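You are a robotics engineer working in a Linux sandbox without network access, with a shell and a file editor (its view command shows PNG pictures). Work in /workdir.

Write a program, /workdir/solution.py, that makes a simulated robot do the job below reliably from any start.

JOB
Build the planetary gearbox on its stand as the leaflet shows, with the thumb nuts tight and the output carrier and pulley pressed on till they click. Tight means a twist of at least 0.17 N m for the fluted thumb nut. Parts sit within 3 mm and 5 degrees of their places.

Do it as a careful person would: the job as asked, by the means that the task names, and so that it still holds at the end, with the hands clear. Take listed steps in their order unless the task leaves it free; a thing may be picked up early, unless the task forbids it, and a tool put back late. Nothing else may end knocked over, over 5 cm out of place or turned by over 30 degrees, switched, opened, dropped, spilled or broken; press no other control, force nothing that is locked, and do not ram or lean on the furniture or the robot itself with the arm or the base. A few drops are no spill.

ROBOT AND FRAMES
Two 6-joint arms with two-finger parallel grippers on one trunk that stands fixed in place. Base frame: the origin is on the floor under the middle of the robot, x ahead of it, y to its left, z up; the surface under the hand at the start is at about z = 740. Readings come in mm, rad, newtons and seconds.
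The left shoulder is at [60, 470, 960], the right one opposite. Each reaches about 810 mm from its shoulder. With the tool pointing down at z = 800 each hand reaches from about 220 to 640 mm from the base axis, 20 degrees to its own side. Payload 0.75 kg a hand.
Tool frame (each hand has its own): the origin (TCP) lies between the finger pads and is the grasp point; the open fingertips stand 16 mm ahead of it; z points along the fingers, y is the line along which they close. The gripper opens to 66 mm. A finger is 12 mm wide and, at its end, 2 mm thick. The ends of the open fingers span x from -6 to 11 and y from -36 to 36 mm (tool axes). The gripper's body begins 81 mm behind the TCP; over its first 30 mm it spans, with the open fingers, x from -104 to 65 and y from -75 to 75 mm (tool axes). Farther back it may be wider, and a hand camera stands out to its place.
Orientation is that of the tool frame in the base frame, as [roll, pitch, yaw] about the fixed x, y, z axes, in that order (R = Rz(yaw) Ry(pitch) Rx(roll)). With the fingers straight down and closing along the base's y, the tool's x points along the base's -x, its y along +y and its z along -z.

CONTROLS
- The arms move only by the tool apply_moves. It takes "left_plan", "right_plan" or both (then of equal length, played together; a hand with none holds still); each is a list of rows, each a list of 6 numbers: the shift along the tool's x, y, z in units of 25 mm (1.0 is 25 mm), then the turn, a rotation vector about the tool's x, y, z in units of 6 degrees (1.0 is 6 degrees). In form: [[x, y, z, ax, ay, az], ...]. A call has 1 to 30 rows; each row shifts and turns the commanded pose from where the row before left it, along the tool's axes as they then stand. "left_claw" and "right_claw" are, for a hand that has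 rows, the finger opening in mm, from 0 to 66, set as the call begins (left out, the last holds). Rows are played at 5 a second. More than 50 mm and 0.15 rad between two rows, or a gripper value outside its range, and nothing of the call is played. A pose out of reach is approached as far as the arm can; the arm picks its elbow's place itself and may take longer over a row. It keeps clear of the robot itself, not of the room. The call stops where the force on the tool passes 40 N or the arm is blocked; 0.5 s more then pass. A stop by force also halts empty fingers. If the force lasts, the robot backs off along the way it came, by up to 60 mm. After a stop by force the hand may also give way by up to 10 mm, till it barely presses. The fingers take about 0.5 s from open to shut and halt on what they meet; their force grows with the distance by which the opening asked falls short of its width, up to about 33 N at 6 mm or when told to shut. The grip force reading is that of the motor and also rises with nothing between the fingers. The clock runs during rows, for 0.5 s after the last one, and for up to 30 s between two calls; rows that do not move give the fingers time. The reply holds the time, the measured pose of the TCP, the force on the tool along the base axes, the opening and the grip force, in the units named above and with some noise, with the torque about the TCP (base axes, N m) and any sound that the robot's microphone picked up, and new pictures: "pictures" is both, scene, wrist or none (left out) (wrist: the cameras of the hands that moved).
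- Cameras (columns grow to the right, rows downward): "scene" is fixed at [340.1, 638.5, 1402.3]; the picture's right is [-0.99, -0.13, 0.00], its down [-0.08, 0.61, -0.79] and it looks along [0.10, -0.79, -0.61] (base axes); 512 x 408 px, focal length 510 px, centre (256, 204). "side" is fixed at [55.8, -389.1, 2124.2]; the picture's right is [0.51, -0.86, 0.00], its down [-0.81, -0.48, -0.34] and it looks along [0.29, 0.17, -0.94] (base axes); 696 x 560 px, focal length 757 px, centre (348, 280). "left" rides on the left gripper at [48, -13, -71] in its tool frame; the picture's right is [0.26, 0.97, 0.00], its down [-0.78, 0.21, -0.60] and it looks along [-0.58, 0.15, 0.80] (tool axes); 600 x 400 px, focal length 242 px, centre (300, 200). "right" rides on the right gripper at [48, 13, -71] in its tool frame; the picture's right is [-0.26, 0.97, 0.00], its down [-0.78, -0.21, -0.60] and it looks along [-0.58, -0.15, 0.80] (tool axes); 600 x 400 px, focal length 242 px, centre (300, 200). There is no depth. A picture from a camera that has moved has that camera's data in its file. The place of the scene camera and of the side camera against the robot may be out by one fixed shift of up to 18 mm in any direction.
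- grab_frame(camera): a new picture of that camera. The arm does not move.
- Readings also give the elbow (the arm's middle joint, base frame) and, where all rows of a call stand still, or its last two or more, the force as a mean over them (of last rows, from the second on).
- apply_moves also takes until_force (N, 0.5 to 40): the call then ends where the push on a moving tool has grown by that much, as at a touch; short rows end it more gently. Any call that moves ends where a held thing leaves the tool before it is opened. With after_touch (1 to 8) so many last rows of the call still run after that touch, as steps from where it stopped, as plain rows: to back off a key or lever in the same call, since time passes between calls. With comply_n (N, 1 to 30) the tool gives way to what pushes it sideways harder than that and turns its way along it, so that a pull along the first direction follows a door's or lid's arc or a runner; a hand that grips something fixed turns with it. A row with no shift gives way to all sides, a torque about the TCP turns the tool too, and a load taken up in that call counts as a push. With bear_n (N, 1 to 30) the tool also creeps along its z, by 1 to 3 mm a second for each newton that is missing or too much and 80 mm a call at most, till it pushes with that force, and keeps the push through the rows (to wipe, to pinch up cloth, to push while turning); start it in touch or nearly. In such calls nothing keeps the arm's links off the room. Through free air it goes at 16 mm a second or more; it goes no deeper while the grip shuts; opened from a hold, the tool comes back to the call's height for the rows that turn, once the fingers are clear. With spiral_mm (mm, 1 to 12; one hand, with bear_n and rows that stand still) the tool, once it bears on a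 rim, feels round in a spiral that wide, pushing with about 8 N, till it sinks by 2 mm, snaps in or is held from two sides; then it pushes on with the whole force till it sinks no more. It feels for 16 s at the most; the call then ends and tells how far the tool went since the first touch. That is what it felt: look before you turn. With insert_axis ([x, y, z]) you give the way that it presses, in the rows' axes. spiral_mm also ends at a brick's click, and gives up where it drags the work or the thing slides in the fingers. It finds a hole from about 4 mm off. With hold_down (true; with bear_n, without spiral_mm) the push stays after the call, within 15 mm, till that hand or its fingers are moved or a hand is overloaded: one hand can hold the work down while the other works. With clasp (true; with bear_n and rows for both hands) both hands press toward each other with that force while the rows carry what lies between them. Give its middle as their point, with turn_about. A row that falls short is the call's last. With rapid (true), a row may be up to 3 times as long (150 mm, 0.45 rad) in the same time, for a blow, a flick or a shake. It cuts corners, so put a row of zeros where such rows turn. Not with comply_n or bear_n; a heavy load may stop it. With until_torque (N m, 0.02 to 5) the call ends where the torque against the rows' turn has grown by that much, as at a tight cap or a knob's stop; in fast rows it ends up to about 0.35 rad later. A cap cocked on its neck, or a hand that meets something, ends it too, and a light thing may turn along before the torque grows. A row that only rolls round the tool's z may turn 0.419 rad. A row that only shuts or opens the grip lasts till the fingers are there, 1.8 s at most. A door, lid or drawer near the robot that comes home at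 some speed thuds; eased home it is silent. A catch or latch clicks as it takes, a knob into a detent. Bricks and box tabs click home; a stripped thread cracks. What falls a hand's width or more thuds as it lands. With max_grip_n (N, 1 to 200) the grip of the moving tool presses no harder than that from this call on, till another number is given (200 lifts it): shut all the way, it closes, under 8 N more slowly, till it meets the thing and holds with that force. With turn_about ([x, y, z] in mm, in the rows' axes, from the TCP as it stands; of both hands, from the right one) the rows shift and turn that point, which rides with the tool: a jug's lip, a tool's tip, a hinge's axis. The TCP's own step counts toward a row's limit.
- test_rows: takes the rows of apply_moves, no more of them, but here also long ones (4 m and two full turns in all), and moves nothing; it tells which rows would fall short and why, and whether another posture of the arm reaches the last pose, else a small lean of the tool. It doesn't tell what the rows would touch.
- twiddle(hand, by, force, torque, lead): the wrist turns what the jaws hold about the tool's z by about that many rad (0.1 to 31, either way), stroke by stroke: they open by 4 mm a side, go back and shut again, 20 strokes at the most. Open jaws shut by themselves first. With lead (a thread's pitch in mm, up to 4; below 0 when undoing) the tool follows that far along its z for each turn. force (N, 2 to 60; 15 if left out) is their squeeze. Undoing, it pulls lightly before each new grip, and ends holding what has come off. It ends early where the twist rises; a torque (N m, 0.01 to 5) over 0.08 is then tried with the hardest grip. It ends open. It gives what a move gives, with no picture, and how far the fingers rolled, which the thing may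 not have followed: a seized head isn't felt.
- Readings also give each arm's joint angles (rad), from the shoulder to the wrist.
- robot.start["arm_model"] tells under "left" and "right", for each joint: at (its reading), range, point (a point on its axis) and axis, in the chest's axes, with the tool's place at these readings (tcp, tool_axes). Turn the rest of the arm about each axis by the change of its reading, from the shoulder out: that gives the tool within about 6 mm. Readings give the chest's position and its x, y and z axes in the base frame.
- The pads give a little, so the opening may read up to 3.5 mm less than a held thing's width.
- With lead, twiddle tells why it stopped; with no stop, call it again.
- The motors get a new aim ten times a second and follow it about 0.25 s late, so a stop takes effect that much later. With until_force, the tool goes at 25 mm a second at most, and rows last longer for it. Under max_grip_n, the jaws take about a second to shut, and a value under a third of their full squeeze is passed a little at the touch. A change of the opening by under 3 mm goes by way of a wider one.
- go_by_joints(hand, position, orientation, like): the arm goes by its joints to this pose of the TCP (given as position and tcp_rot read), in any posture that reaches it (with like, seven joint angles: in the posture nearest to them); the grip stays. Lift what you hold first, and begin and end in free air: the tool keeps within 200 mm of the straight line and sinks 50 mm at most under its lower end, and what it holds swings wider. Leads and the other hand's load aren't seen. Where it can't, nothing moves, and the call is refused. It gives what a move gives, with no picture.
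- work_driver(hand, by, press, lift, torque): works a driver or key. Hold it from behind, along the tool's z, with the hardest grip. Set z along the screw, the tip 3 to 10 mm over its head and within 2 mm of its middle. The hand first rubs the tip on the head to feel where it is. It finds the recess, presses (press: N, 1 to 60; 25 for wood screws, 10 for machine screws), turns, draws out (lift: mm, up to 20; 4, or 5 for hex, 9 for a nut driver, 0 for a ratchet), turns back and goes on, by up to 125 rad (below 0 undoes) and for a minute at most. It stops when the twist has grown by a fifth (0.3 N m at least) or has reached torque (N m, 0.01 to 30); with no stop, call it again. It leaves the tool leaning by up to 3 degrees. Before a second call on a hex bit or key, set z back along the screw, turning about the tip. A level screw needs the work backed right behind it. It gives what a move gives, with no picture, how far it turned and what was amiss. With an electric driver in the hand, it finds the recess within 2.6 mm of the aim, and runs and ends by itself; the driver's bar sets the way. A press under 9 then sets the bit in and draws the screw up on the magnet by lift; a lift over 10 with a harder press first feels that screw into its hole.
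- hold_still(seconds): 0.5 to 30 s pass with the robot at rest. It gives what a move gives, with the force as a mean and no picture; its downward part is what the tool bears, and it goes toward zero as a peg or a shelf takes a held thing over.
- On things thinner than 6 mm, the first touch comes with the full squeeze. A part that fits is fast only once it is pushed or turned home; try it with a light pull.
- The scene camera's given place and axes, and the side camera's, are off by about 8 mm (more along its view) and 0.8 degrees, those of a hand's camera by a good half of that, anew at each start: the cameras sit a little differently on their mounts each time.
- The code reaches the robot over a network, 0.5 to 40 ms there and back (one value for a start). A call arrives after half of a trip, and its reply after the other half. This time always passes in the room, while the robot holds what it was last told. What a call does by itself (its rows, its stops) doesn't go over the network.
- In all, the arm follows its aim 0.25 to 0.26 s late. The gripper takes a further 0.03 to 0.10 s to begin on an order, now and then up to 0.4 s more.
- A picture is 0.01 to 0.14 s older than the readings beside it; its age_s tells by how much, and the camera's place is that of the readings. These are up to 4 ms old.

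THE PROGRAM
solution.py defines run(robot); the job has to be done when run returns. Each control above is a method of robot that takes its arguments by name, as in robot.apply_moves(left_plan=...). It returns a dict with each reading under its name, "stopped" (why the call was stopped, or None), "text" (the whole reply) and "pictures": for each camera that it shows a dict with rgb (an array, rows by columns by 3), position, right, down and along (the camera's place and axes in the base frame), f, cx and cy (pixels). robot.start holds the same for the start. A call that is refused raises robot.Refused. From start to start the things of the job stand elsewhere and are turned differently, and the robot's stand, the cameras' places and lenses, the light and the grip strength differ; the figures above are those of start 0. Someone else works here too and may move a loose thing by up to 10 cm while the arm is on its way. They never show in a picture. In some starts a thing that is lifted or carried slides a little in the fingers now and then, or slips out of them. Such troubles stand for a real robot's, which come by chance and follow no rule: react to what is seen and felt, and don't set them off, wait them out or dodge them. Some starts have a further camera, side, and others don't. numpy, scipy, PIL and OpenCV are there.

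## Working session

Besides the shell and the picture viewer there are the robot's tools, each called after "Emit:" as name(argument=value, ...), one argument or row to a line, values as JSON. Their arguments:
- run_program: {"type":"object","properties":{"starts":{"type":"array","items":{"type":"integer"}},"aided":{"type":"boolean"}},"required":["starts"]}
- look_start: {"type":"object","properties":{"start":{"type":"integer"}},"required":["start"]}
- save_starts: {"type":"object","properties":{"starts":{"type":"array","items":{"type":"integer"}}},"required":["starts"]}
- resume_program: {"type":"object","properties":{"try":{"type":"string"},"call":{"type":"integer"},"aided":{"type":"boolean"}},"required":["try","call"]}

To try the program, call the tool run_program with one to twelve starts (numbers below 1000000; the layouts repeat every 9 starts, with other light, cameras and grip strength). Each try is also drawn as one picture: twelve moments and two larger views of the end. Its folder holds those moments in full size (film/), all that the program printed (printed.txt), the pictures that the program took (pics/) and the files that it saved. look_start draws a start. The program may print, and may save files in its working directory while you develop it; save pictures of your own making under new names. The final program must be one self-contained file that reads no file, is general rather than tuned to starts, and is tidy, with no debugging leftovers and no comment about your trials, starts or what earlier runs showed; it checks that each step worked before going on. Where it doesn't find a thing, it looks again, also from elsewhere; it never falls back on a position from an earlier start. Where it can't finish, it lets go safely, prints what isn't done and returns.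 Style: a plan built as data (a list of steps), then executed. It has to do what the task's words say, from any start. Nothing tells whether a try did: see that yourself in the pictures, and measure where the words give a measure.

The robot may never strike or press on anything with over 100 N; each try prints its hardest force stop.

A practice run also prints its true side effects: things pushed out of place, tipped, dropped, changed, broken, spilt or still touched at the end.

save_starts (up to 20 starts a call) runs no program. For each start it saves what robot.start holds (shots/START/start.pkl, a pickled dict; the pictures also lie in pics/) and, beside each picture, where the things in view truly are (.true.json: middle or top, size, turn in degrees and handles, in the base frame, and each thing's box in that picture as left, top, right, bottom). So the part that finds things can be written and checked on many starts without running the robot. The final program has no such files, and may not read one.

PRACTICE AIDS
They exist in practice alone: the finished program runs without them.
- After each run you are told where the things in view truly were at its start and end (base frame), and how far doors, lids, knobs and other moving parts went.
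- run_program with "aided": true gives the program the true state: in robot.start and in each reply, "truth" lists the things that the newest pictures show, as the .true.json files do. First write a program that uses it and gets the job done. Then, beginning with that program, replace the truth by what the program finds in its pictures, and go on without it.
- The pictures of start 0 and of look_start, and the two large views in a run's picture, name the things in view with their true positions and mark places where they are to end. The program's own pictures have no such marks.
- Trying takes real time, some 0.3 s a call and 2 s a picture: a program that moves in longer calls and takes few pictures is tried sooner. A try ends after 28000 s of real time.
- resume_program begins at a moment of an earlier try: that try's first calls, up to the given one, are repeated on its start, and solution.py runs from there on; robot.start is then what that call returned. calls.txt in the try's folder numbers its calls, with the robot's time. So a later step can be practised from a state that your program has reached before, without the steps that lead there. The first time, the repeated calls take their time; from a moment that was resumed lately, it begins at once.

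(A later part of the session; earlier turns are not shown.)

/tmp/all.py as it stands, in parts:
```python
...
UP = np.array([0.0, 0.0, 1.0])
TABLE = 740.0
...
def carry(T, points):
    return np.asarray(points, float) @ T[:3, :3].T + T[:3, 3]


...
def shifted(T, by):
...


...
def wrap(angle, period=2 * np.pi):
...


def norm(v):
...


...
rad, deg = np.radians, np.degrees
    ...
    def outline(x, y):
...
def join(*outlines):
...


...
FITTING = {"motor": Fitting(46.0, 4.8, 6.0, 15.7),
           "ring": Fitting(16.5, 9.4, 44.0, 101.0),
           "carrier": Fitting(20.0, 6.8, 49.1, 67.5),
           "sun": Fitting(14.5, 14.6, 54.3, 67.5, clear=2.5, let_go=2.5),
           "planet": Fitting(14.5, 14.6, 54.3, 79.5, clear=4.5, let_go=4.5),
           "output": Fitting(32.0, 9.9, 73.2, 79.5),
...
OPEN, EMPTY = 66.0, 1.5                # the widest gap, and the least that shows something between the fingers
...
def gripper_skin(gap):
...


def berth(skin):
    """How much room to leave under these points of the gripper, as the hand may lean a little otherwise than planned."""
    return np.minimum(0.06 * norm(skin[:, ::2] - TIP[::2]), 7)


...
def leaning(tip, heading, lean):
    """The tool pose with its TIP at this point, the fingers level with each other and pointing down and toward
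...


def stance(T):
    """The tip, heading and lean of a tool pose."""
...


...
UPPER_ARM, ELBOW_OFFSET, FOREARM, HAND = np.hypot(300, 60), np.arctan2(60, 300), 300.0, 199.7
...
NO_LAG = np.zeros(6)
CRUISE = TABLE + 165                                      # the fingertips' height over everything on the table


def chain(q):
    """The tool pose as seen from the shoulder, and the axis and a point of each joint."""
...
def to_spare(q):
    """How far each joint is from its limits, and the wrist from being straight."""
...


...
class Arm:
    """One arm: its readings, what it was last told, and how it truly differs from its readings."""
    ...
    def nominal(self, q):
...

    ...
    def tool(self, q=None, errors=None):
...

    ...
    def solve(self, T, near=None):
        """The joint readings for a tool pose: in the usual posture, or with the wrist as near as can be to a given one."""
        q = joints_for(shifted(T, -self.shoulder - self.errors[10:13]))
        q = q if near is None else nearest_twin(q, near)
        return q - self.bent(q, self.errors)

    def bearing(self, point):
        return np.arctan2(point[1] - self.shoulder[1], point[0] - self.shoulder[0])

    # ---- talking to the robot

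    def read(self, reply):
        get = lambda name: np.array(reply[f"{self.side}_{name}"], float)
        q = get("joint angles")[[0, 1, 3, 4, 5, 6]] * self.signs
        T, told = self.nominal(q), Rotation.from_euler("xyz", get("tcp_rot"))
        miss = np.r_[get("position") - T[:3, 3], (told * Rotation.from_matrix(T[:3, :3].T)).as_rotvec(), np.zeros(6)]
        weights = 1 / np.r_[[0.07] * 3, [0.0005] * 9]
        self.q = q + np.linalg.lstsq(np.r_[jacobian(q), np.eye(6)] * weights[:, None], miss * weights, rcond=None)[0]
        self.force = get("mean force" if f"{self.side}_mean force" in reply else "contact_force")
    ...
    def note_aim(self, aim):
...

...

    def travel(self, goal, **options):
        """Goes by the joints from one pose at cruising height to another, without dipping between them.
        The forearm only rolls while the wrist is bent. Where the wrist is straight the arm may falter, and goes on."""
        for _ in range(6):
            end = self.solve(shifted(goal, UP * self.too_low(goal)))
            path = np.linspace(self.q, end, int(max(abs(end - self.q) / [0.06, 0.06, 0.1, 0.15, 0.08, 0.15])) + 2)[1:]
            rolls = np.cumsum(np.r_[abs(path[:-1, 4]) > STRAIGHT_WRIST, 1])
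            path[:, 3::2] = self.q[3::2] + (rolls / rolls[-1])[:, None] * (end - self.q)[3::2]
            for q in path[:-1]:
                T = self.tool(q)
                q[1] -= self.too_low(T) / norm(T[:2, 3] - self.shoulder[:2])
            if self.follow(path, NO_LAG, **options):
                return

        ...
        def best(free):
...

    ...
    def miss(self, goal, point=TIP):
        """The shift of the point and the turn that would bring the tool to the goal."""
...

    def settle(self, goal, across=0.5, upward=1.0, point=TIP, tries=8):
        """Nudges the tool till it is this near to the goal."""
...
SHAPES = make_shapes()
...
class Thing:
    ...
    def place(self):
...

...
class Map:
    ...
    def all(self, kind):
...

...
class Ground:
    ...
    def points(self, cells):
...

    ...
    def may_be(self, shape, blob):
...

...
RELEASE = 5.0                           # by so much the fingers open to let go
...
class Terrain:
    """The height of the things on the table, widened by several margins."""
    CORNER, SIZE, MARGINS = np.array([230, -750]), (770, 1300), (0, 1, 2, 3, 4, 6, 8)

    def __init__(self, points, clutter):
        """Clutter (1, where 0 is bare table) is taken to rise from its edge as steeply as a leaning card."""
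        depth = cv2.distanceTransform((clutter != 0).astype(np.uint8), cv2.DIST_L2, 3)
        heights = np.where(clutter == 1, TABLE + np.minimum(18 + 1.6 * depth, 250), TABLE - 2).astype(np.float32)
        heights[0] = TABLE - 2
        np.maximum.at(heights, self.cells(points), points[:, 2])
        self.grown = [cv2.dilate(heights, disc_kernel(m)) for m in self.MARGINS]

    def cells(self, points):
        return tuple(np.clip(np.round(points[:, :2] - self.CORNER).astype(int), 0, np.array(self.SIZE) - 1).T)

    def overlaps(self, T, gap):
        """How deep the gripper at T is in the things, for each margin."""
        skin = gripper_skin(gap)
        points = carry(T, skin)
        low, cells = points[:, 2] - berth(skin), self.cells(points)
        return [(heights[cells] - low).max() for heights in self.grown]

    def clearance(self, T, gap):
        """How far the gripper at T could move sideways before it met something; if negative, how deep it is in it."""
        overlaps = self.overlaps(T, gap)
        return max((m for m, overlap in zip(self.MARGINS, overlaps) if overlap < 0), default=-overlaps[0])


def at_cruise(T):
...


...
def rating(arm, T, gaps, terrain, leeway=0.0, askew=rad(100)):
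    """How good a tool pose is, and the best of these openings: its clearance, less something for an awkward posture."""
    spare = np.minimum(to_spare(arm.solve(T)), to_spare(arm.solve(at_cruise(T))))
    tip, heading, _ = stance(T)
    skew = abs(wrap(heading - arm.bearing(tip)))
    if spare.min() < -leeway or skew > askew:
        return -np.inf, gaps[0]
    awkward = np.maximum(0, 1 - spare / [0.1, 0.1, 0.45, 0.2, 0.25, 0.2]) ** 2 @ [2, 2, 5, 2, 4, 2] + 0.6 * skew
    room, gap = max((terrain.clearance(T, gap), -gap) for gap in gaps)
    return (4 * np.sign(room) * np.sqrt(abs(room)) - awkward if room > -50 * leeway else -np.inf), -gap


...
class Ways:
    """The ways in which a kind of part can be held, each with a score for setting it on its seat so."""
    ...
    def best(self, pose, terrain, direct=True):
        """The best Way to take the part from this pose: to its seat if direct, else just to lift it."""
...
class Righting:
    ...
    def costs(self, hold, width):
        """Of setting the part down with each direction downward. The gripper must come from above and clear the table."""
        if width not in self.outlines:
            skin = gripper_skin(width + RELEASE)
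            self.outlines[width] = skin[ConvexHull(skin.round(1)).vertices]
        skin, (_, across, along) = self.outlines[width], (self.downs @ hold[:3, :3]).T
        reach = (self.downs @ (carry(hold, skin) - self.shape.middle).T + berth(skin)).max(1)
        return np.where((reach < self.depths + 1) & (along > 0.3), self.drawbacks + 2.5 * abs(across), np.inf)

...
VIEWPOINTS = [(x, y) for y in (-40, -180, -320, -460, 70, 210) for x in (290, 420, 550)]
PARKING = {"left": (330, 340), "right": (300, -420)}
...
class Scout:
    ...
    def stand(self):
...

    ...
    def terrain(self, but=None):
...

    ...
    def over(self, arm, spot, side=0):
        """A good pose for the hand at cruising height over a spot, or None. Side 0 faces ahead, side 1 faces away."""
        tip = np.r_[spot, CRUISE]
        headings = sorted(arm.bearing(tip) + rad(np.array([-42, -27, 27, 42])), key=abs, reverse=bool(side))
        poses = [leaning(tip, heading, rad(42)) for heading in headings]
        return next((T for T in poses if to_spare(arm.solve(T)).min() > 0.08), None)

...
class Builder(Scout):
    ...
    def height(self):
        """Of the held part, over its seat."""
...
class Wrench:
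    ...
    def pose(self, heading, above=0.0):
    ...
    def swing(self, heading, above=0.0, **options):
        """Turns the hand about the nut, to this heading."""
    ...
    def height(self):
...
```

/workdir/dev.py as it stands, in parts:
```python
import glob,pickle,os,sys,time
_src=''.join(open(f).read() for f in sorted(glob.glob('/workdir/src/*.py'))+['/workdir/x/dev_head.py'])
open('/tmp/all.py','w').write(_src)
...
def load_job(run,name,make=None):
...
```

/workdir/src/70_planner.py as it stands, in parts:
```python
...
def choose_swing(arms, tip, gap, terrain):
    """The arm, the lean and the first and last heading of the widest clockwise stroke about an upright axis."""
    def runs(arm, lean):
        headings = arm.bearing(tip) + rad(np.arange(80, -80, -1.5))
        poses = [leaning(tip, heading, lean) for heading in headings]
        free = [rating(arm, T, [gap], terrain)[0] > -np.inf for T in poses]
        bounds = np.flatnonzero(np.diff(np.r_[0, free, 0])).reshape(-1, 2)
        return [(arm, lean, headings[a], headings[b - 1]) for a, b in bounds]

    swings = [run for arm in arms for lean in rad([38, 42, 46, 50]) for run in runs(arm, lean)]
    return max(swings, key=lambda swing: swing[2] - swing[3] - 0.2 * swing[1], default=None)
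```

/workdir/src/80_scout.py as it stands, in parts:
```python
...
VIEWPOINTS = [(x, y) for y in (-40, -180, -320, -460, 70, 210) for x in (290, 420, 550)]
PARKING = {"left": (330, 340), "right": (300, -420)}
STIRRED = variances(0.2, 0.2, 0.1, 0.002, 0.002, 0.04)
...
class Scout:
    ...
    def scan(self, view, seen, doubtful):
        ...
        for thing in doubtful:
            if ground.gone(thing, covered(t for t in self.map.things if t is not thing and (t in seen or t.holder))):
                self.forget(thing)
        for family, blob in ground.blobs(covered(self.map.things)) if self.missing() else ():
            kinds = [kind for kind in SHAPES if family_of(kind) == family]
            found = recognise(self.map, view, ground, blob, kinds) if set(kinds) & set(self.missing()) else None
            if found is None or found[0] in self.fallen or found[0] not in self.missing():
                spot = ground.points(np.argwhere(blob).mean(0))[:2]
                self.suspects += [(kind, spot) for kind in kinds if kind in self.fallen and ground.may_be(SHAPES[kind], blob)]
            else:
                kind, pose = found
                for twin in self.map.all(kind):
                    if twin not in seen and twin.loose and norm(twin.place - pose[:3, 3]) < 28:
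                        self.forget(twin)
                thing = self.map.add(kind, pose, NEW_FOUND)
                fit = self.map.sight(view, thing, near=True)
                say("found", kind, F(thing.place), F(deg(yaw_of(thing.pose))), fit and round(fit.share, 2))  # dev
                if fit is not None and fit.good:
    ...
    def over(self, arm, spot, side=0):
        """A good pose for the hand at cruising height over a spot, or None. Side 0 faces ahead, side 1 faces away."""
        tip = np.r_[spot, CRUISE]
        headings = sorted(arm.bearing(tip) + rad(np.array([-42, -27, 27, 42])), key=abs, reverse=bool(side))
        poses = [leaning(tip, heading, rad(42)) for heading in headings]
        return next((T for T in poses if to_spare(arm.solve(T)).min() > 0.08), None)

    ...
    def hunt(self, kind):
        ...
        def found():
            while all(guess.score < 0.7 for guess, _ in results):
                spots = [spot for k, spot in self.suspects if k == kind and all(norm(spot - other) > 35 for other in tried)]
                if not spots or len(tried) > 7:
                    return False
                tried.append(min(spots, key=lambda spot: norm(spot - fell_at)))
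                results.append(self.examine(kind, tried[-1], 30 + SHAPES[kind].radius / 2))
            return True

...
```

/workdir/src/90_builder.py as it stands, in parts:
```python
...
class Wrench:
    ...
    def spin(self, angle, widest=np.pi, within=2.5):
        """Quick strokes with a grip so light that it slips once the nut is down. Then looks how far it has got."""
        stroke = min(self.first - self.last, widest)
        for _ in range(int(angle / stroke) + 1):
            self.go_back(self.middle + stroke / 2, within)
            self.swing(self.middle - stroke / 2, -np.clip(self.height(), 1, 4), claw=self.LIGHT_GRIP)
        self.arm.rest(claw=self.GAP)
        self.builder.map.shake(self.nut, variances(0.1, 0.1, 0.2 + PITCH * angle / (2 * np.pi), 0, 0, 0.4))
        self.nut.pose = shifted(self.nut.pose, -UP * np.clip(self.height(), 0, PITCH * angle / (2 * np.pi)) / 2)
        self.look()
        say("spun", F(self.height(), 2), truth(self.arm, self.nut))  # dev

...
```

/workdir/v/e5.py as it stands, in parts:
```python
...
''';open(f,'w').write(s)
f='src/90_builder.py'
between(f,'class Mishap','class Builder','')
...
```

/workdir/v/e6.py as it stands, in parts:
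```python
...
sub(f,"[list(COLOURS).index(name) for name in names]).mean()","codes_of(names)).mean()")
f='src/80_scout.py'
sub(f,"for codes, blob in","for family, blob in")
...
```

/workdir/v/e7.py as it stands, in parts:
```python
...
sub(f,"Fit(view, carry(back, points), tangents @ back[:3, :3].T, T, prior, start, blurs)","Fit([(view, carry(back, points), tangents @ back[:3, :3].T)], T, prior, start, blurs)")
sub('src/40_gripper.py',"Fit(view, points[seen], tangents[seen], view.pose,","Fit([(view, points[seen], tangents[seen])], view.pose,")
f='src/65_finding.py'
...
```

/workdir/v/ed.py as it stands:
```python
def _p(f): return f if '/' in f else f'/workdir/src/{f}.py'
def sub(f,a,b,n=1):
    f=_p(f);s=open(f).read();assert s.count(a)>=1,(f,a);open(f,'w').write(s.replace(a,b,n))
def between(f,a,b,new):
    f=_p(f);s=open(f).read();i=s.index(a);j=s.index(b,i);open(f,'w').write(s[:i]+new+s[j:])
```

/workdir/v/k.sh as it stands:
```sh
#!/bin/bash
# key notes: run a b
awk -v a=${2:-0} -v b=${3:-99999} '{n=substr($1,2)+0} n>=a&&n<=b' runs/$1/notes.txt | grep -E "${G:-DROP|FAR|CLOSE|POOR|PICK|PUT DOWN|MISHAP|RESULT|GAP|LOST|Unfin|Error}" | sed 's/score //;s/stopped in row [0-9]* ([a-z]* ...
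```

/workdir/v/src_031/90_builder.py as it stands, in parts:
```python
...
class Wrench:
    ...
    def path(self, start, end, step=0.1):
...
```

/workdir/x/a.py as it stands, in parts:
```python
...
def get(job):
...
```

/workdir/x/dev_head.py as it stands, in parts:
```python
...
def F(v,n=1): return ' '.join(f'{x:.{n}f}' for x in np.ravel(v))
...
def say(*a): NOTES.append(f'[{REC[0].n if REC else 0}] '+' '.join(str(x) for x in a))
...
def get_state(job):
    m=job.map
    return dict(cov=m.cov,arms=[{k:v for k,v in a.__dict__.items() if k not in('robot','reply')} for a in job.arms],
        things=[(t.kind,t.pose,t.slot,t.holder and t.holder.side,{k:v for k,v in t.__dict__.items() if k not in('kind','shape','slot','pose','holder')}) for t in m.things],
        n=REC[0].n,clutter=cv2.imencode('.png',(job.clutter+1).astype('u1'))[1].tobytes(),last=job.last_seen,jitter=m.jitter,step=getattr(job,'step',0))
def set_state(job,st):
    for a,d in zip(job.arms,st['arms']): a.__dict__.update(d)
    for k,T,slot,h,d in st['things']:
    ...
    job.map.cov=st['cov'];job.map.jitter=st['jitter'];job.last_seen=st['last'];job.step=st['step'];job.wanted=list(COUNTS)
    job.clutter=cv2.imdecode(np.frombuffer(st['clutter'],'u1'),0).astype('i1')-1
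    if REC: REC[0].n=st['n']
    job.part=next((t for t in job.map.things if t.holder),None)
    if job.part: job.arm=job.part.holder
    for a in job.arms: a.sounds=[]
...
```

```bash
cd /workdir && cat > v/e1.py <<'E'
exec(open('v/ed.py').read())
sub('40_gripper','''def berth(skin):''','''def corners_of(points):
    return points[ConvexHull(points.round(1)).vertices]


OUTLINE = corners_of(gripper_skin(OPEN))


def berth(skin):''')
sub('70_planner','''            skin = gripper_skin(width + RELEASE)
            self.outlines[width] = skin[ConvexHull(skin.round(1)).vertices]
''','''            self.outlines[width] = corners_of(gripper_skin(width + RELEASE))
''')
sub('50_arm','''CRUISE = TABLE + 165                                      # the fingertips' height over everything on the table
''','''CRUISE = TABLE + 165                                      # the fingertips' height over everything on the table
TRUNK_X, WALL_Y = 150.0, -615.0                           # the arms keep ahead of the one and to the left of the other
''')
sub('50_arm','''    # ---- talking to the robot
''','''    def cramped(self, q):
        """Whether the arm would come too near to the robot's trunk, to its own shoulder or to the wall."""
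        T, _, places = chain(q)
        outline, (elbow, wrist) = carry(T, OUTLINE) + self.shoulder, places[2:4] + self.shoulder
        return (min(elbow[1] - 60, wrist[1] - 50, outline[:, 1].min() - 15) < WALL_Y or outline[:, 0].min() < TRUNK_X
                or wrist[0] < TRUNK_X + 75 and wrist[2] < self.shoulder[2] + 35
                or norm(outline[:, :2] - self.shoulder[:2]).min() < 140)

    # ---- talking to the robot
''')
sub('50_arm','''    def travel(self, goal, **options):''','''    def bend_elbow(self):
        """Rows can't tell a straight elbow which way to bend."""
        q = self.q + [0, -0.45, 0.7, 0, -0.25, 0]
        T = self.nominal(q)
        self.read(self.robot.go_by_joints(hand=self.side, position=T[:3, 3].tolist(), like=np.insert(q * self.signs, 2, 0).tolist(),
                                          orientation=Rotation.from_matrix(T[:3, :3]).as_euler("xyz").tolist()))
        self.note_aim(q)
        say("BEND", F(q, 3), "got", F(self.q, 3), self.reply["text"][:300])  # dev

    def travel(self, goal, **options):''')
sub('50_arm','''        for _ in range(6):
            end = self.solve''','''        for _ in range(6):
            if self.q[2] < ELBOW_OFFSET + 0.12:
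                self.bend_elbow()
            end = self.solve''')
sub('70_planner','''    spare = np.minimum(to_spare(arm.solve(T)), to_spare(arm.solve(at_cruise(T))))
    tip, heading, _ = stance(T)
    skew = abs(wrap(heading - arm.bearing(tip)))
    if spare.min() < -leeway or skew > askew:
''','''    there, above = arm.solve(T), arm.solve(at_cruise(T))
    spare, (tip, heading, _) = np.minimum(to_spare(there), to_spare(above)), stance(T)
    skew = abs(wrap(heading - arm.bearing(tip)))
    if spare.min() < -leeway or skew > askew or arm.cramped(there) or arm.cramped(above):
''')
sub('70_planner','np.array([230, -750]), (770, 1300)','np.array([130, -750]), (870, 1300)')
sub('80_scout','if to_spare(arm.solve(T)).min() > 0.08), None)','if to_spare(arm.solve(T)).min() > 0.08 and not arm.cramped(arm.solve(T))), None)')
sub('/workdir/x/dev_head.py',".astype('i1')-1\n",".astype('i1')-1\n    job.clutter=np.pad(job.clutter,((Terrain.SIZE[0]-len(job.clutter),0),(0,0)),constant_values=-1)\n    job.__dict__.update(st.get('more',{}))\n")
sub('/workdir/x/dev_head.py',"step=getattr(job,'step',0))","step=getattr(job,'step',0),more={k:getattr(job,k) for k in('fallen','width','direct','turn','kind','number') if hasattr(job,k)})")
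E
./py v/e1.py; cat > v/t10.py <<'E'
from dev import *
for s in range(18,27):
    job,L=load_job(f'034_start{s}','survey')
    print(s,[ (sp,sd) for sd in(0,1) for sp in VIEWPOINTS if job.over(job.arms[sp[1]<30],sp,sd) is None] if s==18 else '',[job.over(a,PARKING[a.side]) is not None for a in job.arms],F(job.stand.place,0),F(np.min([t.place for t in job.map.things],0),0),F(np.max([t.place for t in job.map.things],0),0))
    out=[]
    for t in job.map.things:
        if t.kind=='stand' or not(t.place[0]<420 or t.place[1]<-400): continue
        ter=job.terrain(t);seat=shifted(job.stand.pose,UP*FITTING[t.kind].seat);r=[]
        for on in(0,1):
            c=Arm.cramped
            if not on: Arm.cramped=lambda s,q:False
            w=Ways(job.arms,t.kind,seat,job.terrain(t)).best(t.pose,ter,direct=False);r.append(w.score);Arm.cramped=c
        out.append(f'{t.kind}({F(t.place[:2],0)}) {F(r)}')
    print('   ',' | '.join(out))
E
time ./py v/t10.py | cut -c1-420
```

```text
18 [((290, -460), 0), ((290, -460), 1)] [True, False] 534 -83 740 344 -500 740 710 205 740
    motor(405 -45) 14.3 14.3 | sun(350 -121) 14.4 14.4 | pulley(344 -336) 14.1 14.1 | nut(710 -438) 14.4 14.4 | nut(637 -417) 14.2 14.2 | nut(440 -500) 14.3 14.2 | collar(478 -418) 14.2 14.2
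19  [True, False] 580 -36 740 380 -445 740 745 157 740
    motor(386 9) 14.3 14.3 | planet(380 -212) 14.2 14.2 | nut(626 -445) 14.2 14.2
20  [True, False] 590 -42 740 402 -472 740 722 158 740
    planet(402 -203) 14.2 14.2 | nut(569 -415) 14.1 14.1 | nut(619 -472) 14.2 14.2
21  [True, False] 589 -33 740 384 -428 740 730 171 740
    planet(387 -109) 14.4 14.4 | planet(384 -260) 14.3 14.3 | nut(540 -428) 14.2 14.2 | collar(606 -408) 14.2 14.2
22  [True, False] 589 -44 740 419 -472 740 716 207 740
    nut(468 -431) 14.2 14.2 | pulley(419 -350) 14.3 14.3 | nut(598 -472) 14.2 14.2 | collar(590 -419) 14.2 14.2
23  [True, False] 583 -29 740 441 -388 740 703 237 740
    
24  [True, False] 592 -43 740 412 -394 740 763 137 740
    pulley(412 -294) 14.3 14.3
25  [True, False] 589 -37 740 415 -410 740 745 189 740
    motor(415 0) 14.3 14.3 | collar(605 -410) 14.1 14.1
26  [True, False] 582 -44 740 400 -415 740 738 204 740
    planet(400 -190) 14.2 14.2 | pulley(411 -314) 14.2 14.2 | nut(469 -415) 14.3 14.3
real	0m58.668s
user	0m58.391s
sys	0m0.384s
```

```bash
cd /workdir && cat > v/t10.py <<'E'
from dev import *
job,L=load_job(f'034_start19','survey')
a=job.arms[1]
for y in(-460,-420,-380,-320):
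    print(y,[(x,[job.over(a,(x,y),sd) is not None for sd in(0,1)]) for x in(290,310,330,350,370)])
# what poses did the earlier good runs use that now count as cramped?
import collections
for s in range(18,27):
    job,L=load_job(f'034_start{s}','survey');c=collections.Counter();ex={}
    for k,kw,o in L[::3]:
        for a in job.arms:
            if a.side+'_plan' in kw:
                a.read(o)
                if a.cramped(a.q): c[a.side]+=1;ex[tuple(np.round(stance(a.tool())[0]/20).astype(int)*20)]=F(deg(stance(a.tool())[1:]),0)
    print(s,dict(c),[(F(k,0),v) for k,v in list(ex.items())[:6]])
E
./py v/t10.py | cut -c1-300
```

```text
-460 [(290, [False, False]), (310, [False, False]), (330, [True, True]), (350, [True, True]), (370, [True, True])]
-420 [(290, [False, False]), (310, [False, False]), (330, [True, True]), (350, [True, True]), (370, [True, True])]
-380 [(290, [False, False]), (310, [False, False]), (330, [True, True]), (350, [True, True]), (370, [True, True])]
-320 [(290, [True, True]), (310, [True, True]), (330, [True, True]), (350, [True, True]), (370, [True, True])]
18 {'right': 6, 'left': 2} [('300 -420 920', '-16 43'), ('340 340 920', '1 43'), ('360 -120 780', '-2 46'), ('340 -120 760', '-2 46'), ('340 -120 780', '-2 46'), ('320 -360 920', '46 36')]
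19 {'right': 7, 'left': 7} [('300 -460 920', '-25 43'), ('300 -420 920', '-16 44'), ('340 340 920', '1 44'), ('580 -480 900', '38 43'), ('300 -420 900', '-15 44'), ('300 -40 900', '20 43')]
20 {'right': 2, 'left': 2} [('300 -460 920', '-24 43'), ('300 -420 920', '-15 43'), ('320 340 920', '1 43'), ('320 340 900', '2 42')]
21 {'right': 4, 'left': 5} [('300 -460 920', '-24 43'), ('300 -420 920', '-15 43'), ('340 340 920', '2 43'), ('300 200 920', '-6 43'), ('320 340 900', '1 42')]
22 {'right': 1, 'left': 1} [('300 -460 920', '-24 43'), ('340 340 920', '1 43')]
23 {'right': 3, 'left': 4} [('300 -460 920', '-25 43'), ('300 -420 920', '-16 43'), ('340 340 920', '1 44')]
24 {'right': 2, 'left': 3} [('300 -460 920', '-24 43'), ('300 -420 920', '-15 43'), ('340 340 920', '1 43'), ('340 340 900', '1 42')]
25 {'right': 14, 'left': 9} [('300 -460 900', '-24 43'), ('300 -420 920', '-16 43'), ('340 340 920', '1 43'), ('280 220 920', '-6 43'), ('700 -460 900', '38 46'), ('300 -40 920', '19 44')]
26 {'right': 4, 'left': 2} [('280 -460 920', '-25 43'), ('300 -420 920', '-16 43'), ('340 340 920', '1 43'), ('440 -460 920', '49 44'), ('340 340 900', '1 42')]
```

```bash
cd /workdir && G="SWING|spun|slow|TIGHT|MISHAP|MARK nut|PLACED nut" W=170 v/k.sh 034_start19 | head -40; grep -h TIGHT runs/034_start*/notes.txt | tr '\n' ' '; grep -h SWING runs/034_start*/notes.txt | cut -d' ' -f3- | tr '\n' ';'
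```

```text
[276] MISHAP it was not where it had been seen
[346] MISHAP it can't be brought to its place as it is held
[346] MISHAP it can't be brought to its place as it is held
[570] MARK nut0_picked
[592] PLACED nut True off -0.1 0.3 5.5 | 0.2 -0.2 0.1 truth [635.0, -40.0, 845.0] yaw -90.0 tilt 0
[592] MARK nut0_fit
[592] SWING right 50.0 73.8 55.8
[623] spun 5.37 truth [635.0, -40.0, 844.0] yaw 159.0 tilt 0
[687] spun 3.83 truth [635.0, -40.0, 843.0] yaw -48.0 tilt 0
[751] spun 2.21 truth [635.0, -40.0, 841.0] yaw 101.0 tilt 0
[815] spun 0.85 truth [635.0, -40.0, 840.0] yaw -109.0 tilt 0
[841] spun 0.20 truth [635.0, -40.0, 839.0] yaw 30.0 tilt 0
[853] slow 30.0 0.11 0.10 0.12 0.09 0.08 0.08 0.10 0.09
[866] slow 0 0.09 0.10 0.15 0.13 0.09 0.10 0.10 0.10
[880] spun 0.32 truth [635.0, -40.0, 839.0] yaw -94.0 tilt 0
[892] slow 0 0.27 0.29 0.31 0.36 0.33 0.26 0.38 0.33
[904] slow 0 0.38 0.31 0.28 0.18 0.30 0.38 0.27 0.40
[917] slow 0 0.35 0.34 0.26 0.29 0.20 0.34 0.36 0.39
[917] TIGHT 0.28 0.32
[919] MARK nut0_tighten
[939] MARK nut1_picked
[958] PLACED nut True off -0.2 0.1 5.4 | -0.2 -0.0 -0.0 truth [560.0, 3.0, 845.0] yaw -30.0 tilt 0
[958] MARK nut1_fit
[958] SWING left 50.0 -47.1 -95.1
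[981] MISHAP it has come off its stud
[981] MARK nut1_off0
[997] MARK nut1_picked
[1022] PLACED nut True off -0.4 0.0 5.5 | -0.3 -0.1 -0.3 truth [560.0, 3.0, 845.0] yaw -135.0 tilt 0
[1022] SWING left 50.0 -47.1 -95.1
[1045] MISHAP it has come off its stud
[1045] MARK nut1_off1
[1070] MARK nut1_picked
[1091] PLACED nut True off -0.4 -0.2 5.4 | -0.6 -0.0 -0.7 truth [560.0, 3.0, 845.0] yaw -100.0 tilt 0
[1091] SWING left 50.0 -47.1 -95.1
[1115] spun 5.09 truth [560.0, 3.0, 844.0] yaw 153.0 tilt 0
[1141] spun 3.58 truth [560.0, 3.0, 843.0] yaw -41.0 tilt 0
[1167] spun 2.21 truth [560.0, 3.0, 841.0] yaw 139.0 tilt 0
[1193] spun 0.63 truth [560.0, 3.0, 840.0] yaw -42.0 tilt 0
[1201] spun 0.30 truth [560.0, 3.0, 840.0] yaw -177.0 tilt 0
[1224] slow 30.0 0.01 0.03 0.05 0.03 0.03 0.05 0.07 0.06 0.07 0.03 0.07 0.07 0.04 0.12 0.08 0.13 0.07 0.09 0.10
[704] TIGHT 0.32 -0.07 [895] TIGHT 0.36 0.06 [1071] TIGHT 0.28 0.30 [917] TIGHT 0.28 0.32 [1320] TIGHT 0.30 -0.26 [860] TIGHT 0.31 0.07 [1115] TIGHT 0.27 -0.27 [1310] TIGHT 0.27 0.11 [1060] TIGHT 0.28 -0.14 [1363] TIGHT 0.30 -0.10 [1567] TIGHT 0.28 -0.06 [1245] TIGHT 0.29 -0.48 [1491] TIGHT 0.28 -0.38 [875] TIGHT 0.29 -0.47 [1158] TIGHT 0.31 -0.36 [1367] TIGHT 0.35 0.03 right 50.0 98.5 56.5;right 42.0 36.8 -27.7;right 38.0 117.3 42.3;right 50.0 73.8 55.8;left 50.0 -47.1 -95.1;left 50.0 -47.1 -95.1;left 50.0 -47.1 -95.1;right 50.0 72.9 54.9;left 50.0 5.4 -38.1;right 42.0 103.8 42.3;right 50.0 69.6 56.1;left 50.0 -46.5 -94.5;right 46.0 103.5 42.0;right 50.0 70.3 56.8;left 50.0 7.4 -37.6;right 50.0 74.7 55.2;left 50.0 8.1 -38.4;right 42.0 105.6 42.6;
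```

```bash
cd /workdir && cat > v/t11.py <<'E'
from dev import *
import re
for s in range(18,27):
    d=f'runs/034_start{s}';N=open(d+'/notes.txt').read()
    for m in re.finditer(r'\[(\d+)\] MARK (nut\d)_fit\n\[\d+\] SWING (\w+) (.*)',N):
        job,L=load_job(f'034_start{s}',m[2]+'_fit');a=job.arms[m[3]=='right'];n=int(m[1])
        nut=[t for t in job.map.all('nut') if t.built_in][-1];nut=max((t for t in job.map.all('nut') if t.built_in),key=lambda t:t.place[2]);out=[];prev=None
        for k,kw,o in L[n:n+45]:
            if a.side+'_plan' not in kw: continue
            a.read(o);tip=stance(a.tool())[0]
            if kw.get(a.side+'_claw')==20: out.append(F(tip-prev))
            prev=tip
        print(s,m[2],m[3],m[4],'|',' ; '.join(out[:7]))
E
./py v/t11.py | cut -c1-200
```

```text
18 nut0 right 50.0 98.5 56.5 | 0.0 0.1 -0.1 ; -0.2 -0.1 0.0 ; 0.8 -0.4 -0.0 ; 0.1 -0.1 -0.1 ; -0.3 -0.3 -0.1 ; 0.1 -0.6 0.5 ; 0.7 -0.6 -0.3
18 nut1 right 42.0 36.8 -27.7 | 0.2 -0.8 0.1 ; -0.6 0.4 -0.1 ; -0.7 -0.0 -0.2 ; -0.6 -0.0 0.7 ; -0.0 0.1 -0.4 ; -0.0 0.8 -0.4 ; 0.4 0.1 -0.1
18 nut2 right 38.0 117.3 42.3 | -0.3 -0.0 -0.3 ; -0.6 0.1 -0.0 ; -0.3 0.1 -0.2 ; -0.1 0.1 -0.2 ; 0.4 -0.7 -0.4 ; -0.1 -0.7 0.1 ; 0.3 0.2 0.2
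19 nut0 right 50.0 73.8 55.8 | -0.4 0.3 0.0 ; 0.5 0.1 -0.1 ; -0.3 0.8 0.2 ; 0.5 0.3 0.4 ; 0.8 -0.0 0.2 ; 0.3 0.2 0.2 ; 0.6 0.7 0.6
19 nut1 left 50.0 -47.1 -95.1 | 1.2 2.2 1.2 ; 0.3 -0.9 4.0 ; 0.7 1.0 0.5 ; 1.3 2.0 -0.1 ; 0.9 1.5 1.7
22 nut0 right 50.0 72.9 54.9 | -0.1 0.1 -0.9 ; -0.3 0.9 0.1 ; -0.1 0.2 -0.3 ; -0.3 0.7 0.5 ; 0.8 0.1 0.3 ; -0.1 0.4 -0.0 ; 0.4 -0.0 0.4
22 nut1 left 50.0 5.4 -38.1 | 0.6 -0.0 -0.3 ; -0.3 -0.7 -0.4 ; 0.2 -0.4 0.0 ; 0.4 0.2 -0.3 ; -0.2 1.0 -0.2 ; 0.5 1.5 -0.2 ; 0.3 0.1 -0.3
22 nut2 right 42.0 103.8 42.3 | 0.5 -0.1 -0.1 ; -0.2 0.3 -0.3 ; -0.1 0.2 0.2 ; 0.5 -0.1 -0.5 ; -0.3 0.3 -0.2 ; 0.0 -0.2 0.3 ; -0.1 0.2 0.4
23 nut0 right 50.0 69.6 56.1 | -0.9 -0.2 -0.4 ; -0.3 -0.4 -0.3 ; -0.1 -0.8 -0.6 ; -0.0 -0.4 -0.7 ; -0.7 -0.6 -0.8 ; 0.4 -1.1 -0.5 ; 0.4 -1.1 -0.8
23 nut1 left 50.0 -46.5 -94.5 | -0.1 -0.2 1.6 ; -0.4 0.0 -0.1 ; 1.3 0.9 -0.2 ; -0.5 0.3 -0.1 ; -0.9 -0.0 -0.4 ; 0.9 0.8 0.4 ; 1.2 0.6 -0.4
23 nut2 right 46.0 103.5 42.0 | 0.6 -0.2 -0.2 ; 0.7 -0.2 -0.2 ; 0.5 -0.1 -0.1 ; 0.2 0.1 -0.1 ; -0.3 0.2 0.0 ; -0.8 -1.1 -1.2 ; -0.5 -1.2 -0.7
25 nut0 right 50.0 70.3 56.8 | 0.3 -0.4 -0.4 ; 1.2 -1.1 -0.1 ; -0.4 0.6 -0.6 ; 0.0 -0.3 -0.4 ; 0.3 0.4 -0.5 ; 0.0 0.1 -0.2 ; 0.5 0.2 0.1
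25 nut1 left 50.0 7.4 -37.6 | -0.1 -0.7 -0.2 ; 0.0 -0.1 -0.0 ; -0.0 -0.0 -0.2 ; 0.4 0.5 -0.2 ; 0.6 -0.4 -0.4 ; -0.1 -0.6 -0.5 ; 0.6 0.2 -0.3
26 nut0 right 50.0 74.7 55.2 | 0.1 -0.3 0.5 ; -0.4 0.2 0.3 ; 0.5 -0.6 0.5 ; -0.6 0.3 0.3 ; -0.2 -0.1 -0.2 ; 0.3 0.0 0.1 ; -0.5 0.7 -0.8
26 nut1 left 50.0 8.1 -38.4 | -0.1 -0.1 -0.2 ; -0.1 -0.7 -0.2 ; 0.2 0.2 -0.4 ; 0.5 -0.2 0.2 ; -0.1 -0.2 -0.2 ; 0.1 1.1 -0.4 ; 0.7 -0.2 -0.7
26 nut2 right 42.0 105.6 42.6 | -0.0 0.2 -0.1 ; -0.5 0.5 0.1 ; 0.3 0.2 0.0 ; 0.5 -0.1 0.0 ; 0.8 0.1 -0.1 ; -1.0 -0.4 -0.1 ; -0.2 -0.4 -0.1
```

```bash
cd /workdir && cat > v/e2.py <<'E'
exec(open('v/ed.py').read())
sub('80_scout','PARKING = {"left": (330, 340), "right": (300, -420)}','PARKING = {"left": (350, 340), "right": (340, -420)}')
sub('80_scout','''        poses = [leaning(tip, heading, rad(42)) for heading in headings]
''','''        poses = [leaning(tip + [ahead, 0, 0], heading, rad(42)) for ahead in (0, 35, 70) for heading in headings]
''')
sub('80_scout','''                self.suspects += [(kind, spot) for kind in kinds if kind in self.fallen and ground.may_be(SHAPES[kind], blob)]
''','''                if spot[0] > TRUNK_X + 40 and WALL_Y + 15 < spot[1] < PARKING["left"][1]:
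                    self.suspects += [(kind, spot) for kind in kinds if kind in self.fallen and ground.may_be(SHAPES[kind], blob)]
''')
sub('80_scout','norm(spot - other) > 35 for other in tried','norm(spot - other) > 25 for other in tried')
sub('80_scout','tried[-1], 30 + SHAPES[kind].radius / 2)','tried[-1], 42 + SHAPES[kind].radius / 2)')
sub('70_planner','''    return max(swings, key=lambda swing: swing[2] - swing[3] - 0.2 * swing[1], default=None)''','''    return max(swings, key=merit, default=None)''')
sub('70_planner','''    swings = [run for''','''    def merit(swing):
        """A stroke toward the arm's own line lifts the shoulder, whose friction then keeps the hand down."""
        arm, lean, first, last = swing
        return first - last - 0.2 * lean + 0.25 * ((first + last) / 2 > arm.bearing(tip))

    swings = [run for''')
sub('90_builder','''-np.clip(self.height(), 1, 4), claw=self.LIGHT_GRIP)
''','''-np.clip(self.height() - 3, 0.5, 1.5), claw=self.LIGHT_GRIP)
            if self.height() > 3.5 and self.arm.miss(self.pose(self.heading))[0][2] < -1.2:
                self.arm.settle(self.pose(self.heading), 1, 1, tries=3)
''')
E
./py v/e2.py; v/k.sh 036_start4 | sed -n '6,75p' | cut -c1-120
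```

```text
[85] CLOSE bridge 0.82/0.58 at 437 -77 758 tilt 0 truth 450 -78 758 tilt 0
[85] PICK bridge right 16.2 38.0 roll 0.0 35.6 52.6 12.6
[103] RESULT bridge True 59 truth [449.0, -80.0, 894.0] yaw -88.0 tilt 0
[103] PUT DOWN 6.7 420.0 -50.0 tilt 0.0 0.1 135.2 38.1 1
[128] FAR bridge 420 -52 0.80/0.58 at 417 -44 758 tilt 0 truth 410 -35 758 tilt 0
[142] CLOSE bridge 0.23/0.30 at 417 -44 758 tilt 0 truth 410 -35 758 tilt 0
[153] FAR bridge 352 -3 0.83/0.61 at 361 12 758 tilt 0 truth 353 19 758 tilt 0
[166] CLOSE bridge 0.86/0.60 at 361 12 758 tilt 0 truth 353 19 758 tilt 0
[166] PICK pulley right 43.1 38.0 roll -0.0 28.0 45.0 12.7
[185] DROP pulley
[185] LOST at 376.7 -88.7 848.8
[196] FAR pulley 377 -89 0.59/0.50 at 343 -97 751 tilt 169 truth 344 -101 748 tilt 180
[209] CLOSE pulley 0.58/0.42 at 343 -98 748 tilt 180 truth 344 -101 748 tilt 180
[216] FAR pulley 344 -104 0.67/0.51 at 343 -97 748 tilt 180 truth 344 -101 748 tilt 180
[229] CLOSE pulley 0.59/0.50 at 343 -98 748 tilt 180 truth 344 -101 748 tilt 180
[237] FAR pulley 185 21 none
[245] FAR pulley 190 -217 none
[253] FAR pulley 193 58 none
[261] FAR pulley 182 -270 0.23/0.18 at 172 -271 754 tilt 90 truth 344 -101 748 tilt 180
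[271] FAR pulley 194 219 none
[289] FAR pulley 187 313 none
[375] POOR -inf 4.6 13.9
[375] PICK pulley right 110.1 48.0 roll -0.0 28 45 4.6
[385] PUT DOWN -0.5 333.6 -93.3 tilt 90.0 90.0 136.3 -41.6 1
[408] FAR pulley 333 -92 0.56/0.56 at 339 -93 754 tilt 90 truth 340 -96 754 tilt 90
[421] CLOSE pulley 0.59/0.54 at 340 -93 754 tilt 90 truth 340 -96 754 tilt 90
[429] FAR pulley 189 -124 none
[435] FAR pulley 187 -212 0.30/0.22 at 184 -108 755 tilt 136 truth 340 -96 754 tilt 90
[443] FAR pulley 181 -263 0.31/0.28 at 180 -225 754 tilt 90 truth 340 -96 754 tilt 90
[458] CLOSE pulley 0.23/0.20 at 181 -224 754 tilt 90 truth 340 -96 754 tilt 90
[467] FAR pulley 191 222 none
[475] FAR pulley 98 135 none
[483] FAR pulley 179 257 none
[501] FAR pulley 186 310 none
[592] POOR -inf 8.0 13.9
[592] PICK pulley right 136.8 40.0 roll -2.3 28 45 8.0
[608] PUT DOWN 6.4 329.3 -89.0 tilt 7.5 0.1 138.6 -49.1 1
[632] FAR pulley 324 -86 0.76/0.62 at 326 -82 748 tilt 0 truth 327 -85 748 tilt 0
[645] CLOSE pulley 0.75/0.53 at 326 -82 748 tilt 0 truth 327 -85 748 tilt 0
[645] PICK pulley right 88.3 38.0 roll 0.0 28.0 45.0 12.7
[660] RESULT pulley True 475 truth [327.0, -85.0, 910.0] yaw -92.0 tilt 0
[660] PUT DOWN 6.8 330.0 -90.0 tilt 0.0 0.0 94.8 37.9 1
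[683] FAR pulley 331 -88 0.75/0.62 at 331 -84 748 tilt 0 truth 332 -87 748 tilt 0
[697] CLOSE pulley 0.78/0.55 at 331 -84 748 tilt 0 truth 332 -87 748 tilt 0
[697] PICK planet right 85.8 37.9 roll 0.1 14.6 31.6 14.0
[722] DROP planet
[722] LOST at 311.1 -35.4 824.3
[734] FAR planet 311 -35 -0.94/0.15 at 311 -45 806 tilt 43 truth 312 -44 827 tilt 86
[740] FAR planet 301 -93 0.68/0.57 at 302 -85 753 tilt 93 truth 303 -88 754 tilt 90
[753] CLOSE planet 0.75/0.56 at 302 -85 753 tilt 91 truth 303 -88 754 tilt 90
[753] POOR -inf 7.3 13.9
[753] PICK planet left -100.5 40.7 roll -12.7 27 44 7.3
[772] PUT DOWN 6.3 289.9 -99.2 tilt 6.1 0.1 131.8 -50.8 1
[800] FAR planet 296 -99 0.67/0.56 at 303 -94 749 tilt 0 truth 304 -97 749 tilt 0
[813] CLOSE planet 0.69/0.56 at 303 -93 749 tilt 0 truth 304 -97 749 tilt 0
[850] FAR planet 521 358 0.26/0.25 at 513 362 751 tilt 124 truth 441 -128 749 tilt 0
[856] FAR planet 511 409 0.26/0.25 at 502 421 751 tilt 124 truth 441 -128 749 tilt 0
[862] FAR planet 511 537 0.23/0.26 at 504 534 752 tilt 103 truth 441 -128 749 tilt 0
[868] FAR planet 671 506 0.46/0.36 at 663 527 753 tilt 90 truth 441 -128 749 tilt 0
[880] CLOSE planet 0.44/0.32 at 665 533 753 tilt 90 truth 441 -128 749 tilt 0
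[887] FAR planet 568 423 0.19/0.21 at 570 441 753 tilt 90 truth 441 -128 749 tilt 0
[893] FAR planet 619 687 0.34/0.26 at 614 690 753 tilt 90 truth 441 -128 749 tilt 0
[905] CLOSE planet 0.39/0.27 at 611 688 751 tilt 124 truth 441 -128 749 tilt 0
[972] PICK planet right 23.8 38.0 roll 0.0 14.6 31.6 12.6
[991] GAP 0.0
[992] MISHAP the fingers did not close on it
[1003] FAR planet 304 -98 0.62/0.57 at 303 -93 749 tilt 0 truth 304 -97 749 tilt 0
[1016] CLOSE planet 0.71/0.59 at 303 -93 749 tilt 0 truth 304 -97 749 tilt 0
[1016] PICK planet right 23.9 38.0 roll 0.0 14.6 31.6 12.7
[1035] GAP 0.0
```

```bash
cd /workdir && cat > v/t12.py <<'E'
from dev import *
import re
for s in range(9):
    d=f'runs/036_start{s}';f=sorted(glob.glob(d+'/state_*dropped.pkl'),key=os.path.getmtime)[0];st=pickle.load(open(f,'rb'))
    good=[];bad=[]
    for m in re.finditer(r'CLOSE (\w+) score (\S+)/(\S+) at (\S+) (\S+) (\S+) tilt (\d+) truth (\S+) (\S+) (\S+) tilt (\d+)',open(d+'/notes.txt').read()):
        v=np.array(m.groups()[1:],float);ok=norm(v[2:4]-v[6:8])<16 and abs(v[4]-v[8])<4 and (abs(v[5]-v[9])<12 or m[1] in('bearing','collar'))
        (good if ok else bad).append(f'{m[1][:3]}{v[0]:.2f}')
    print(s,[round(a['usual_share'],2) for a in st['arms']],' '.join(good),'| BAD',' '.join(bad))
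E
./py v/t12.py | cut -c1-330
```

```text
0 [np.float64(0.71), np.float64(0.73)] mot0.79 mot0.83 mot0.86 mot0.85 nut0.86 nut0.84 nut0.87 pul0.75 pul0.70 pul0.98 pul1.00 | BAD nut0.32 pul0.60 pul0.55
1 [np.float64(0.7), np.float64(0.73)] rin0.88 rin0.92 rin0.93 rin0.92 rin0.91 rin0.92 pla0.97 pla0.92 col0.94 col0.92 | BAD 
2 [np.float64(0.65), np.float64(0.64)] car0.84 car0.86 sun0.72 sun0.80 sun0.76 bea0.77 bea0.79 | BAD 
3 [np.float64(0.63), np.float64(0.65)] out0.73 out0.83 out0.96 out0.94 nut0.77 nut0.82 mot0.67 mot0.68 mot0.66 mot0.68 mot0.82 mot0.74 | BAD out0.37 out0.34 out0.06 mot0.56 mot0.30
4 [np.float64(0.66), np.float64(0.6)] bri0.82 bri0.23 bri0.86 pul0.58 pul0.59 pul0.59 pul0.75 pul0.78 pla0.75 pla0.69 pla0.71 pla0.74 pla0.74 pla0.72 pla0.70 | BAD pul0.23 pla0.44 pla0.39
5 [np.float64(0.64), np.float64(0.7)] mot0.70 mot0.73 mot0.88 mot0.86 car0.90 car0.89 nut0.68 nut0.69 nut0.73 nut0.72 | BAD nut0.50 nut0.65 nut0.54 nut0.41 nut0.24 nut0.39 nut0.49 nut0.26 nut0.26
6 [np.float64(0.71), np.float64(0.66)] rin0.83 rin0.78 rin0.76 out0.75 out0.95 out0.99 sun0.84 sun0.21 sun0.82 sun0.77 sun0.75 sun0.75 | BAD 
7 [np.float64(0.7), np.float64(0.7)] bri0.90 pul0.57 pul0.98 pul0.96 | BAD 
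8 [np.float64(0.6), np.float64(0.64)] car0.60 car0.62 pla0.78 pla0.74 out0.93 out0.84 | BAD car0.28 car0.46 car0.47 car0.30 car0.54 car0.50
```

```bash
cd /workdir && v/k.sh 036_start5 500 | grep -v "none$" | head -42 | cut -c1-110; echo; v/k.sh 036_start8 0 420 | grep -v "none$"| head -24 | cut -c1-110; echo; v/k.sh 036_start0 | grep -v "none$" | grep -A16 "DROP pulley" | cut -c1-110
```

```text
[561] POOR -inf 4.1 13.3
[561] PICK nut right 12.6 40.0 roll 1.2 23 40 4.1
[580] PUT DOWN -0.9 396.8 -132.3 tilt 90.0 89.9 113.7 -51.7 1
[603] FAR nut 398 -131 0.62/0.61 at 403 -146 751 tilt 90 truth 401 -143 752 tilt 90
[616] CLOSE nut 0.69/0.63 at 403 -145 751 tilt 89 truth 402 -142 752 tilt 90
[623] FAR nut 182 -326 0.40/0.28 at 174 -320 753 tilt 104 truth 398 -146 758 tilt 88
[639] CLOSE nut 0.24/0.36 at 176 -318 751 tilt 56 truth 455 -382 748 tilt 0
[647] FAR nut 195 -218 0.27/0.36 at 188 -189 752 tilt 82 truth 402 -142 752 tilt 90
[660] FAR nut 148 -449 0.46/0.29 at 158 -438 751 tilt 90 truth 455 -382 748 tilt 0
[678] CLOSE nut 0.39/0.31 at 159 -436 747 tilt 180 truth 455 -382 748 tilt 0
[696] FAR nut 159 -503 0.52/0.35 at 158 -503 750 tilt 44 truth 455 -382 748 tilt 0
[718] CLOSE nut 0.49/0.31 at 158 -502 750 tilt 44 truth 455 -382 748 tilt 0
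[726] FAR nut 186 -421 0.52/0.36 at 171 -461 751 tilt 90 truth 455 -382 748 tilt 0
[744] CLOSE nut 0.26/0.34 at 172 -461 756 tilt 88 truth 455 -382 748 tilt 0
[774] FAR nut 165 -362 0.42/0.30 at 166 -346 752 tilt 31 truth 455 -382 748 tilt 0
[788] CLOSE nut 0.26/0.32 at 167 -346 753 tilt 150 truth 455 -382 748 tilt 0
[882] POOR -inf 8.0 13.3
[882] PICK nut right 118.9 40.4 roll 9.2 23 40 8.0
[902] PUT DOWN 5.6 398.2 -128.2 tilt 17.9 0.1 134.7 -48.3 1
[926] FAR nut 400 -128 0.54/0.63 at 406 -147 747 tilt 0 truth 405 -144 748 tilt 2
[939] CLOSE nut 0.73/0.68 at 407 -146 747 tilt 0 truth 405 -143 748 tilt 0
[939] PICK nut right 63.9 46.0 roll 0.0 23.0 40.0 12.1
[956] RESULT nut True 594 truth [406.0, -144.0, 905.0] yaw 93.0 tilt 1
[956] PUT DOWN 6.9 400.0 -140.0 tilt 0.0 0.0 -59.6 45.4 1
[978] FAR nut 401 -139 0.55/0.64 at 401 -149 747 tilt 0 truth 400 -146 748 tilt 0
[991] CLOSE nut 0.72/0.69 at 401 -149 747 tilt 0 truth 400 -146 748 tilt 0

[47] PICK carrier left -73.3 50.0 roll -0.0 6.8 23.8 13.4
[68] DROP carrier
[68] LOST at 443.6 97.9 869.0
[81] FAR carrier 444 98 -2.01/0.09 at 435 94 866 tilt 101 truth 432 93 868 tilt 99
[90] FAR carrier 346 195 0.78/0.54 at 337 198 755 tilt 0 truth 336 195 755 tilt 0
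[104] CLOSE carrier 0.60/0.50 at 338 197 755 tilt 0 truth 336 195 755 tilt 0
[115] FAR carrier 161 92 0.25/0.12 at 136 108 763 tilt 99 truth 336 195 755 tilt 0
[165] FAR carrier 906 -236 0.31/0.27 at 903 -255 763 tilt 99 truth 336 195 755 tilt 0
[178] CLOSE carrier 0.28/0.24 at 876 -259 763 tilt 99 truth 336 195 755 tilt 0
[186] FAR carrier 764 -225 0.43/0.24 at 771 -212 769 tilt 100 truth 336 195 755 tilt 0
[199] CLOSE carrier 0.46/0.25 at 765 -204 773 tilt 78 truth 336 195 755 tilt 0
[207] FAR carrier 780 -185 0.44/0.22 at 771 -211 763 tilt 99 truth 336 195 755 tilt 0
[219] CLOSE carrier 0.47/0.25 at 771 -190 763 tilt 99 truth 336 195 755 tilt 0
[301] PICK carrier right 84.9 41.9 roll 0.0 6.8 23.8 13.9
[316] RESULT carrier True 248 truth [336.0, 194.0, 900.0] yaw 172.0 tilt 1
[316] PUT DOWN 7.0 330.0 190.0 tilt 0.0 0.0 48.6 41.9 1
[343] FAR carrier 331 191 0.82/0.57 at 334 197 755 tilt 0 truth 333 194 755 tilt 0
[356] CLOSE carrier 0.62/0.53 at 335 196 755 tilt 0 truth 333 194 755 tilt 0
[380] FAR carrier 166 431 0.43/0.29 at 109 450 763 tilt 99 truth 333 194 755 tilt 0
[405] CLOSE carrier 0.30/0.32 at 108 448 763 tilt 99 truth 333 194 755 tilt 0

[459] DROP pulley
[459] LOST at 407.9 -138.6 850.2
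[470] FAR pulley 408 -139 0.79/0.65 at 371 -144 748 tilt 180 truth 370 -141 748 tilt 180
[482] CLOSE pulley 0.75/0.59 at 371 -144 748 tilt 180 truth 370 -141 748 tilt 180
[482] POOR -inf 4.6 14.0
[482] PICK pulley right 98.3 48.0 roll 0.0 28 45 4.6
[494] PUT DOWN -0.5 373.0 -154.0 tilt 90.0 90.0 136.9 -43.3 1
[517] FAR pulley 374 -153 0.67/0.71 at 381 -167 754 tilt 90 truth 379 -164 754 tilt 90
[531] CLOSE pulley 0.70/0.65 at 381 -167 754 tilt 90 truth 379 -164 754 tilt 90
[537] FAR pulley 631 -234 0.27/0.51 at 640 -218 751 tilt 10 truth 379 -164 754 tilt 90
[576] FAR pulley 616 349 0.63/0.46 at 604 354 754 tilt 90 truth 379 -164 754 tilt 90
[588] CLOSE pulley 0.60/0.37 at 605 351 754 tilt 90 truth 379 -164 754 tilt 90
[595] FAR pulley 733 78 0.55/0.41 at 742 70 754 tilt 90 truth 379 -164 754 tilt 90
[611] CLOSE pulley 0.55/0.33 at 743 71 754 tilt 90 truth 379 -164 754 tilt 90
[617] FAR pulley 442 427 0.16/0.32 at 442 421 750 tilt 30 truth 379 -164 754 tilt 90
[640] FAR pulley 939 221 0.17/0.43 at 937 197 754 tilt 130 truth 379 -164 754 tilt 90
[695] POOR -inf 8.0 14.0
```

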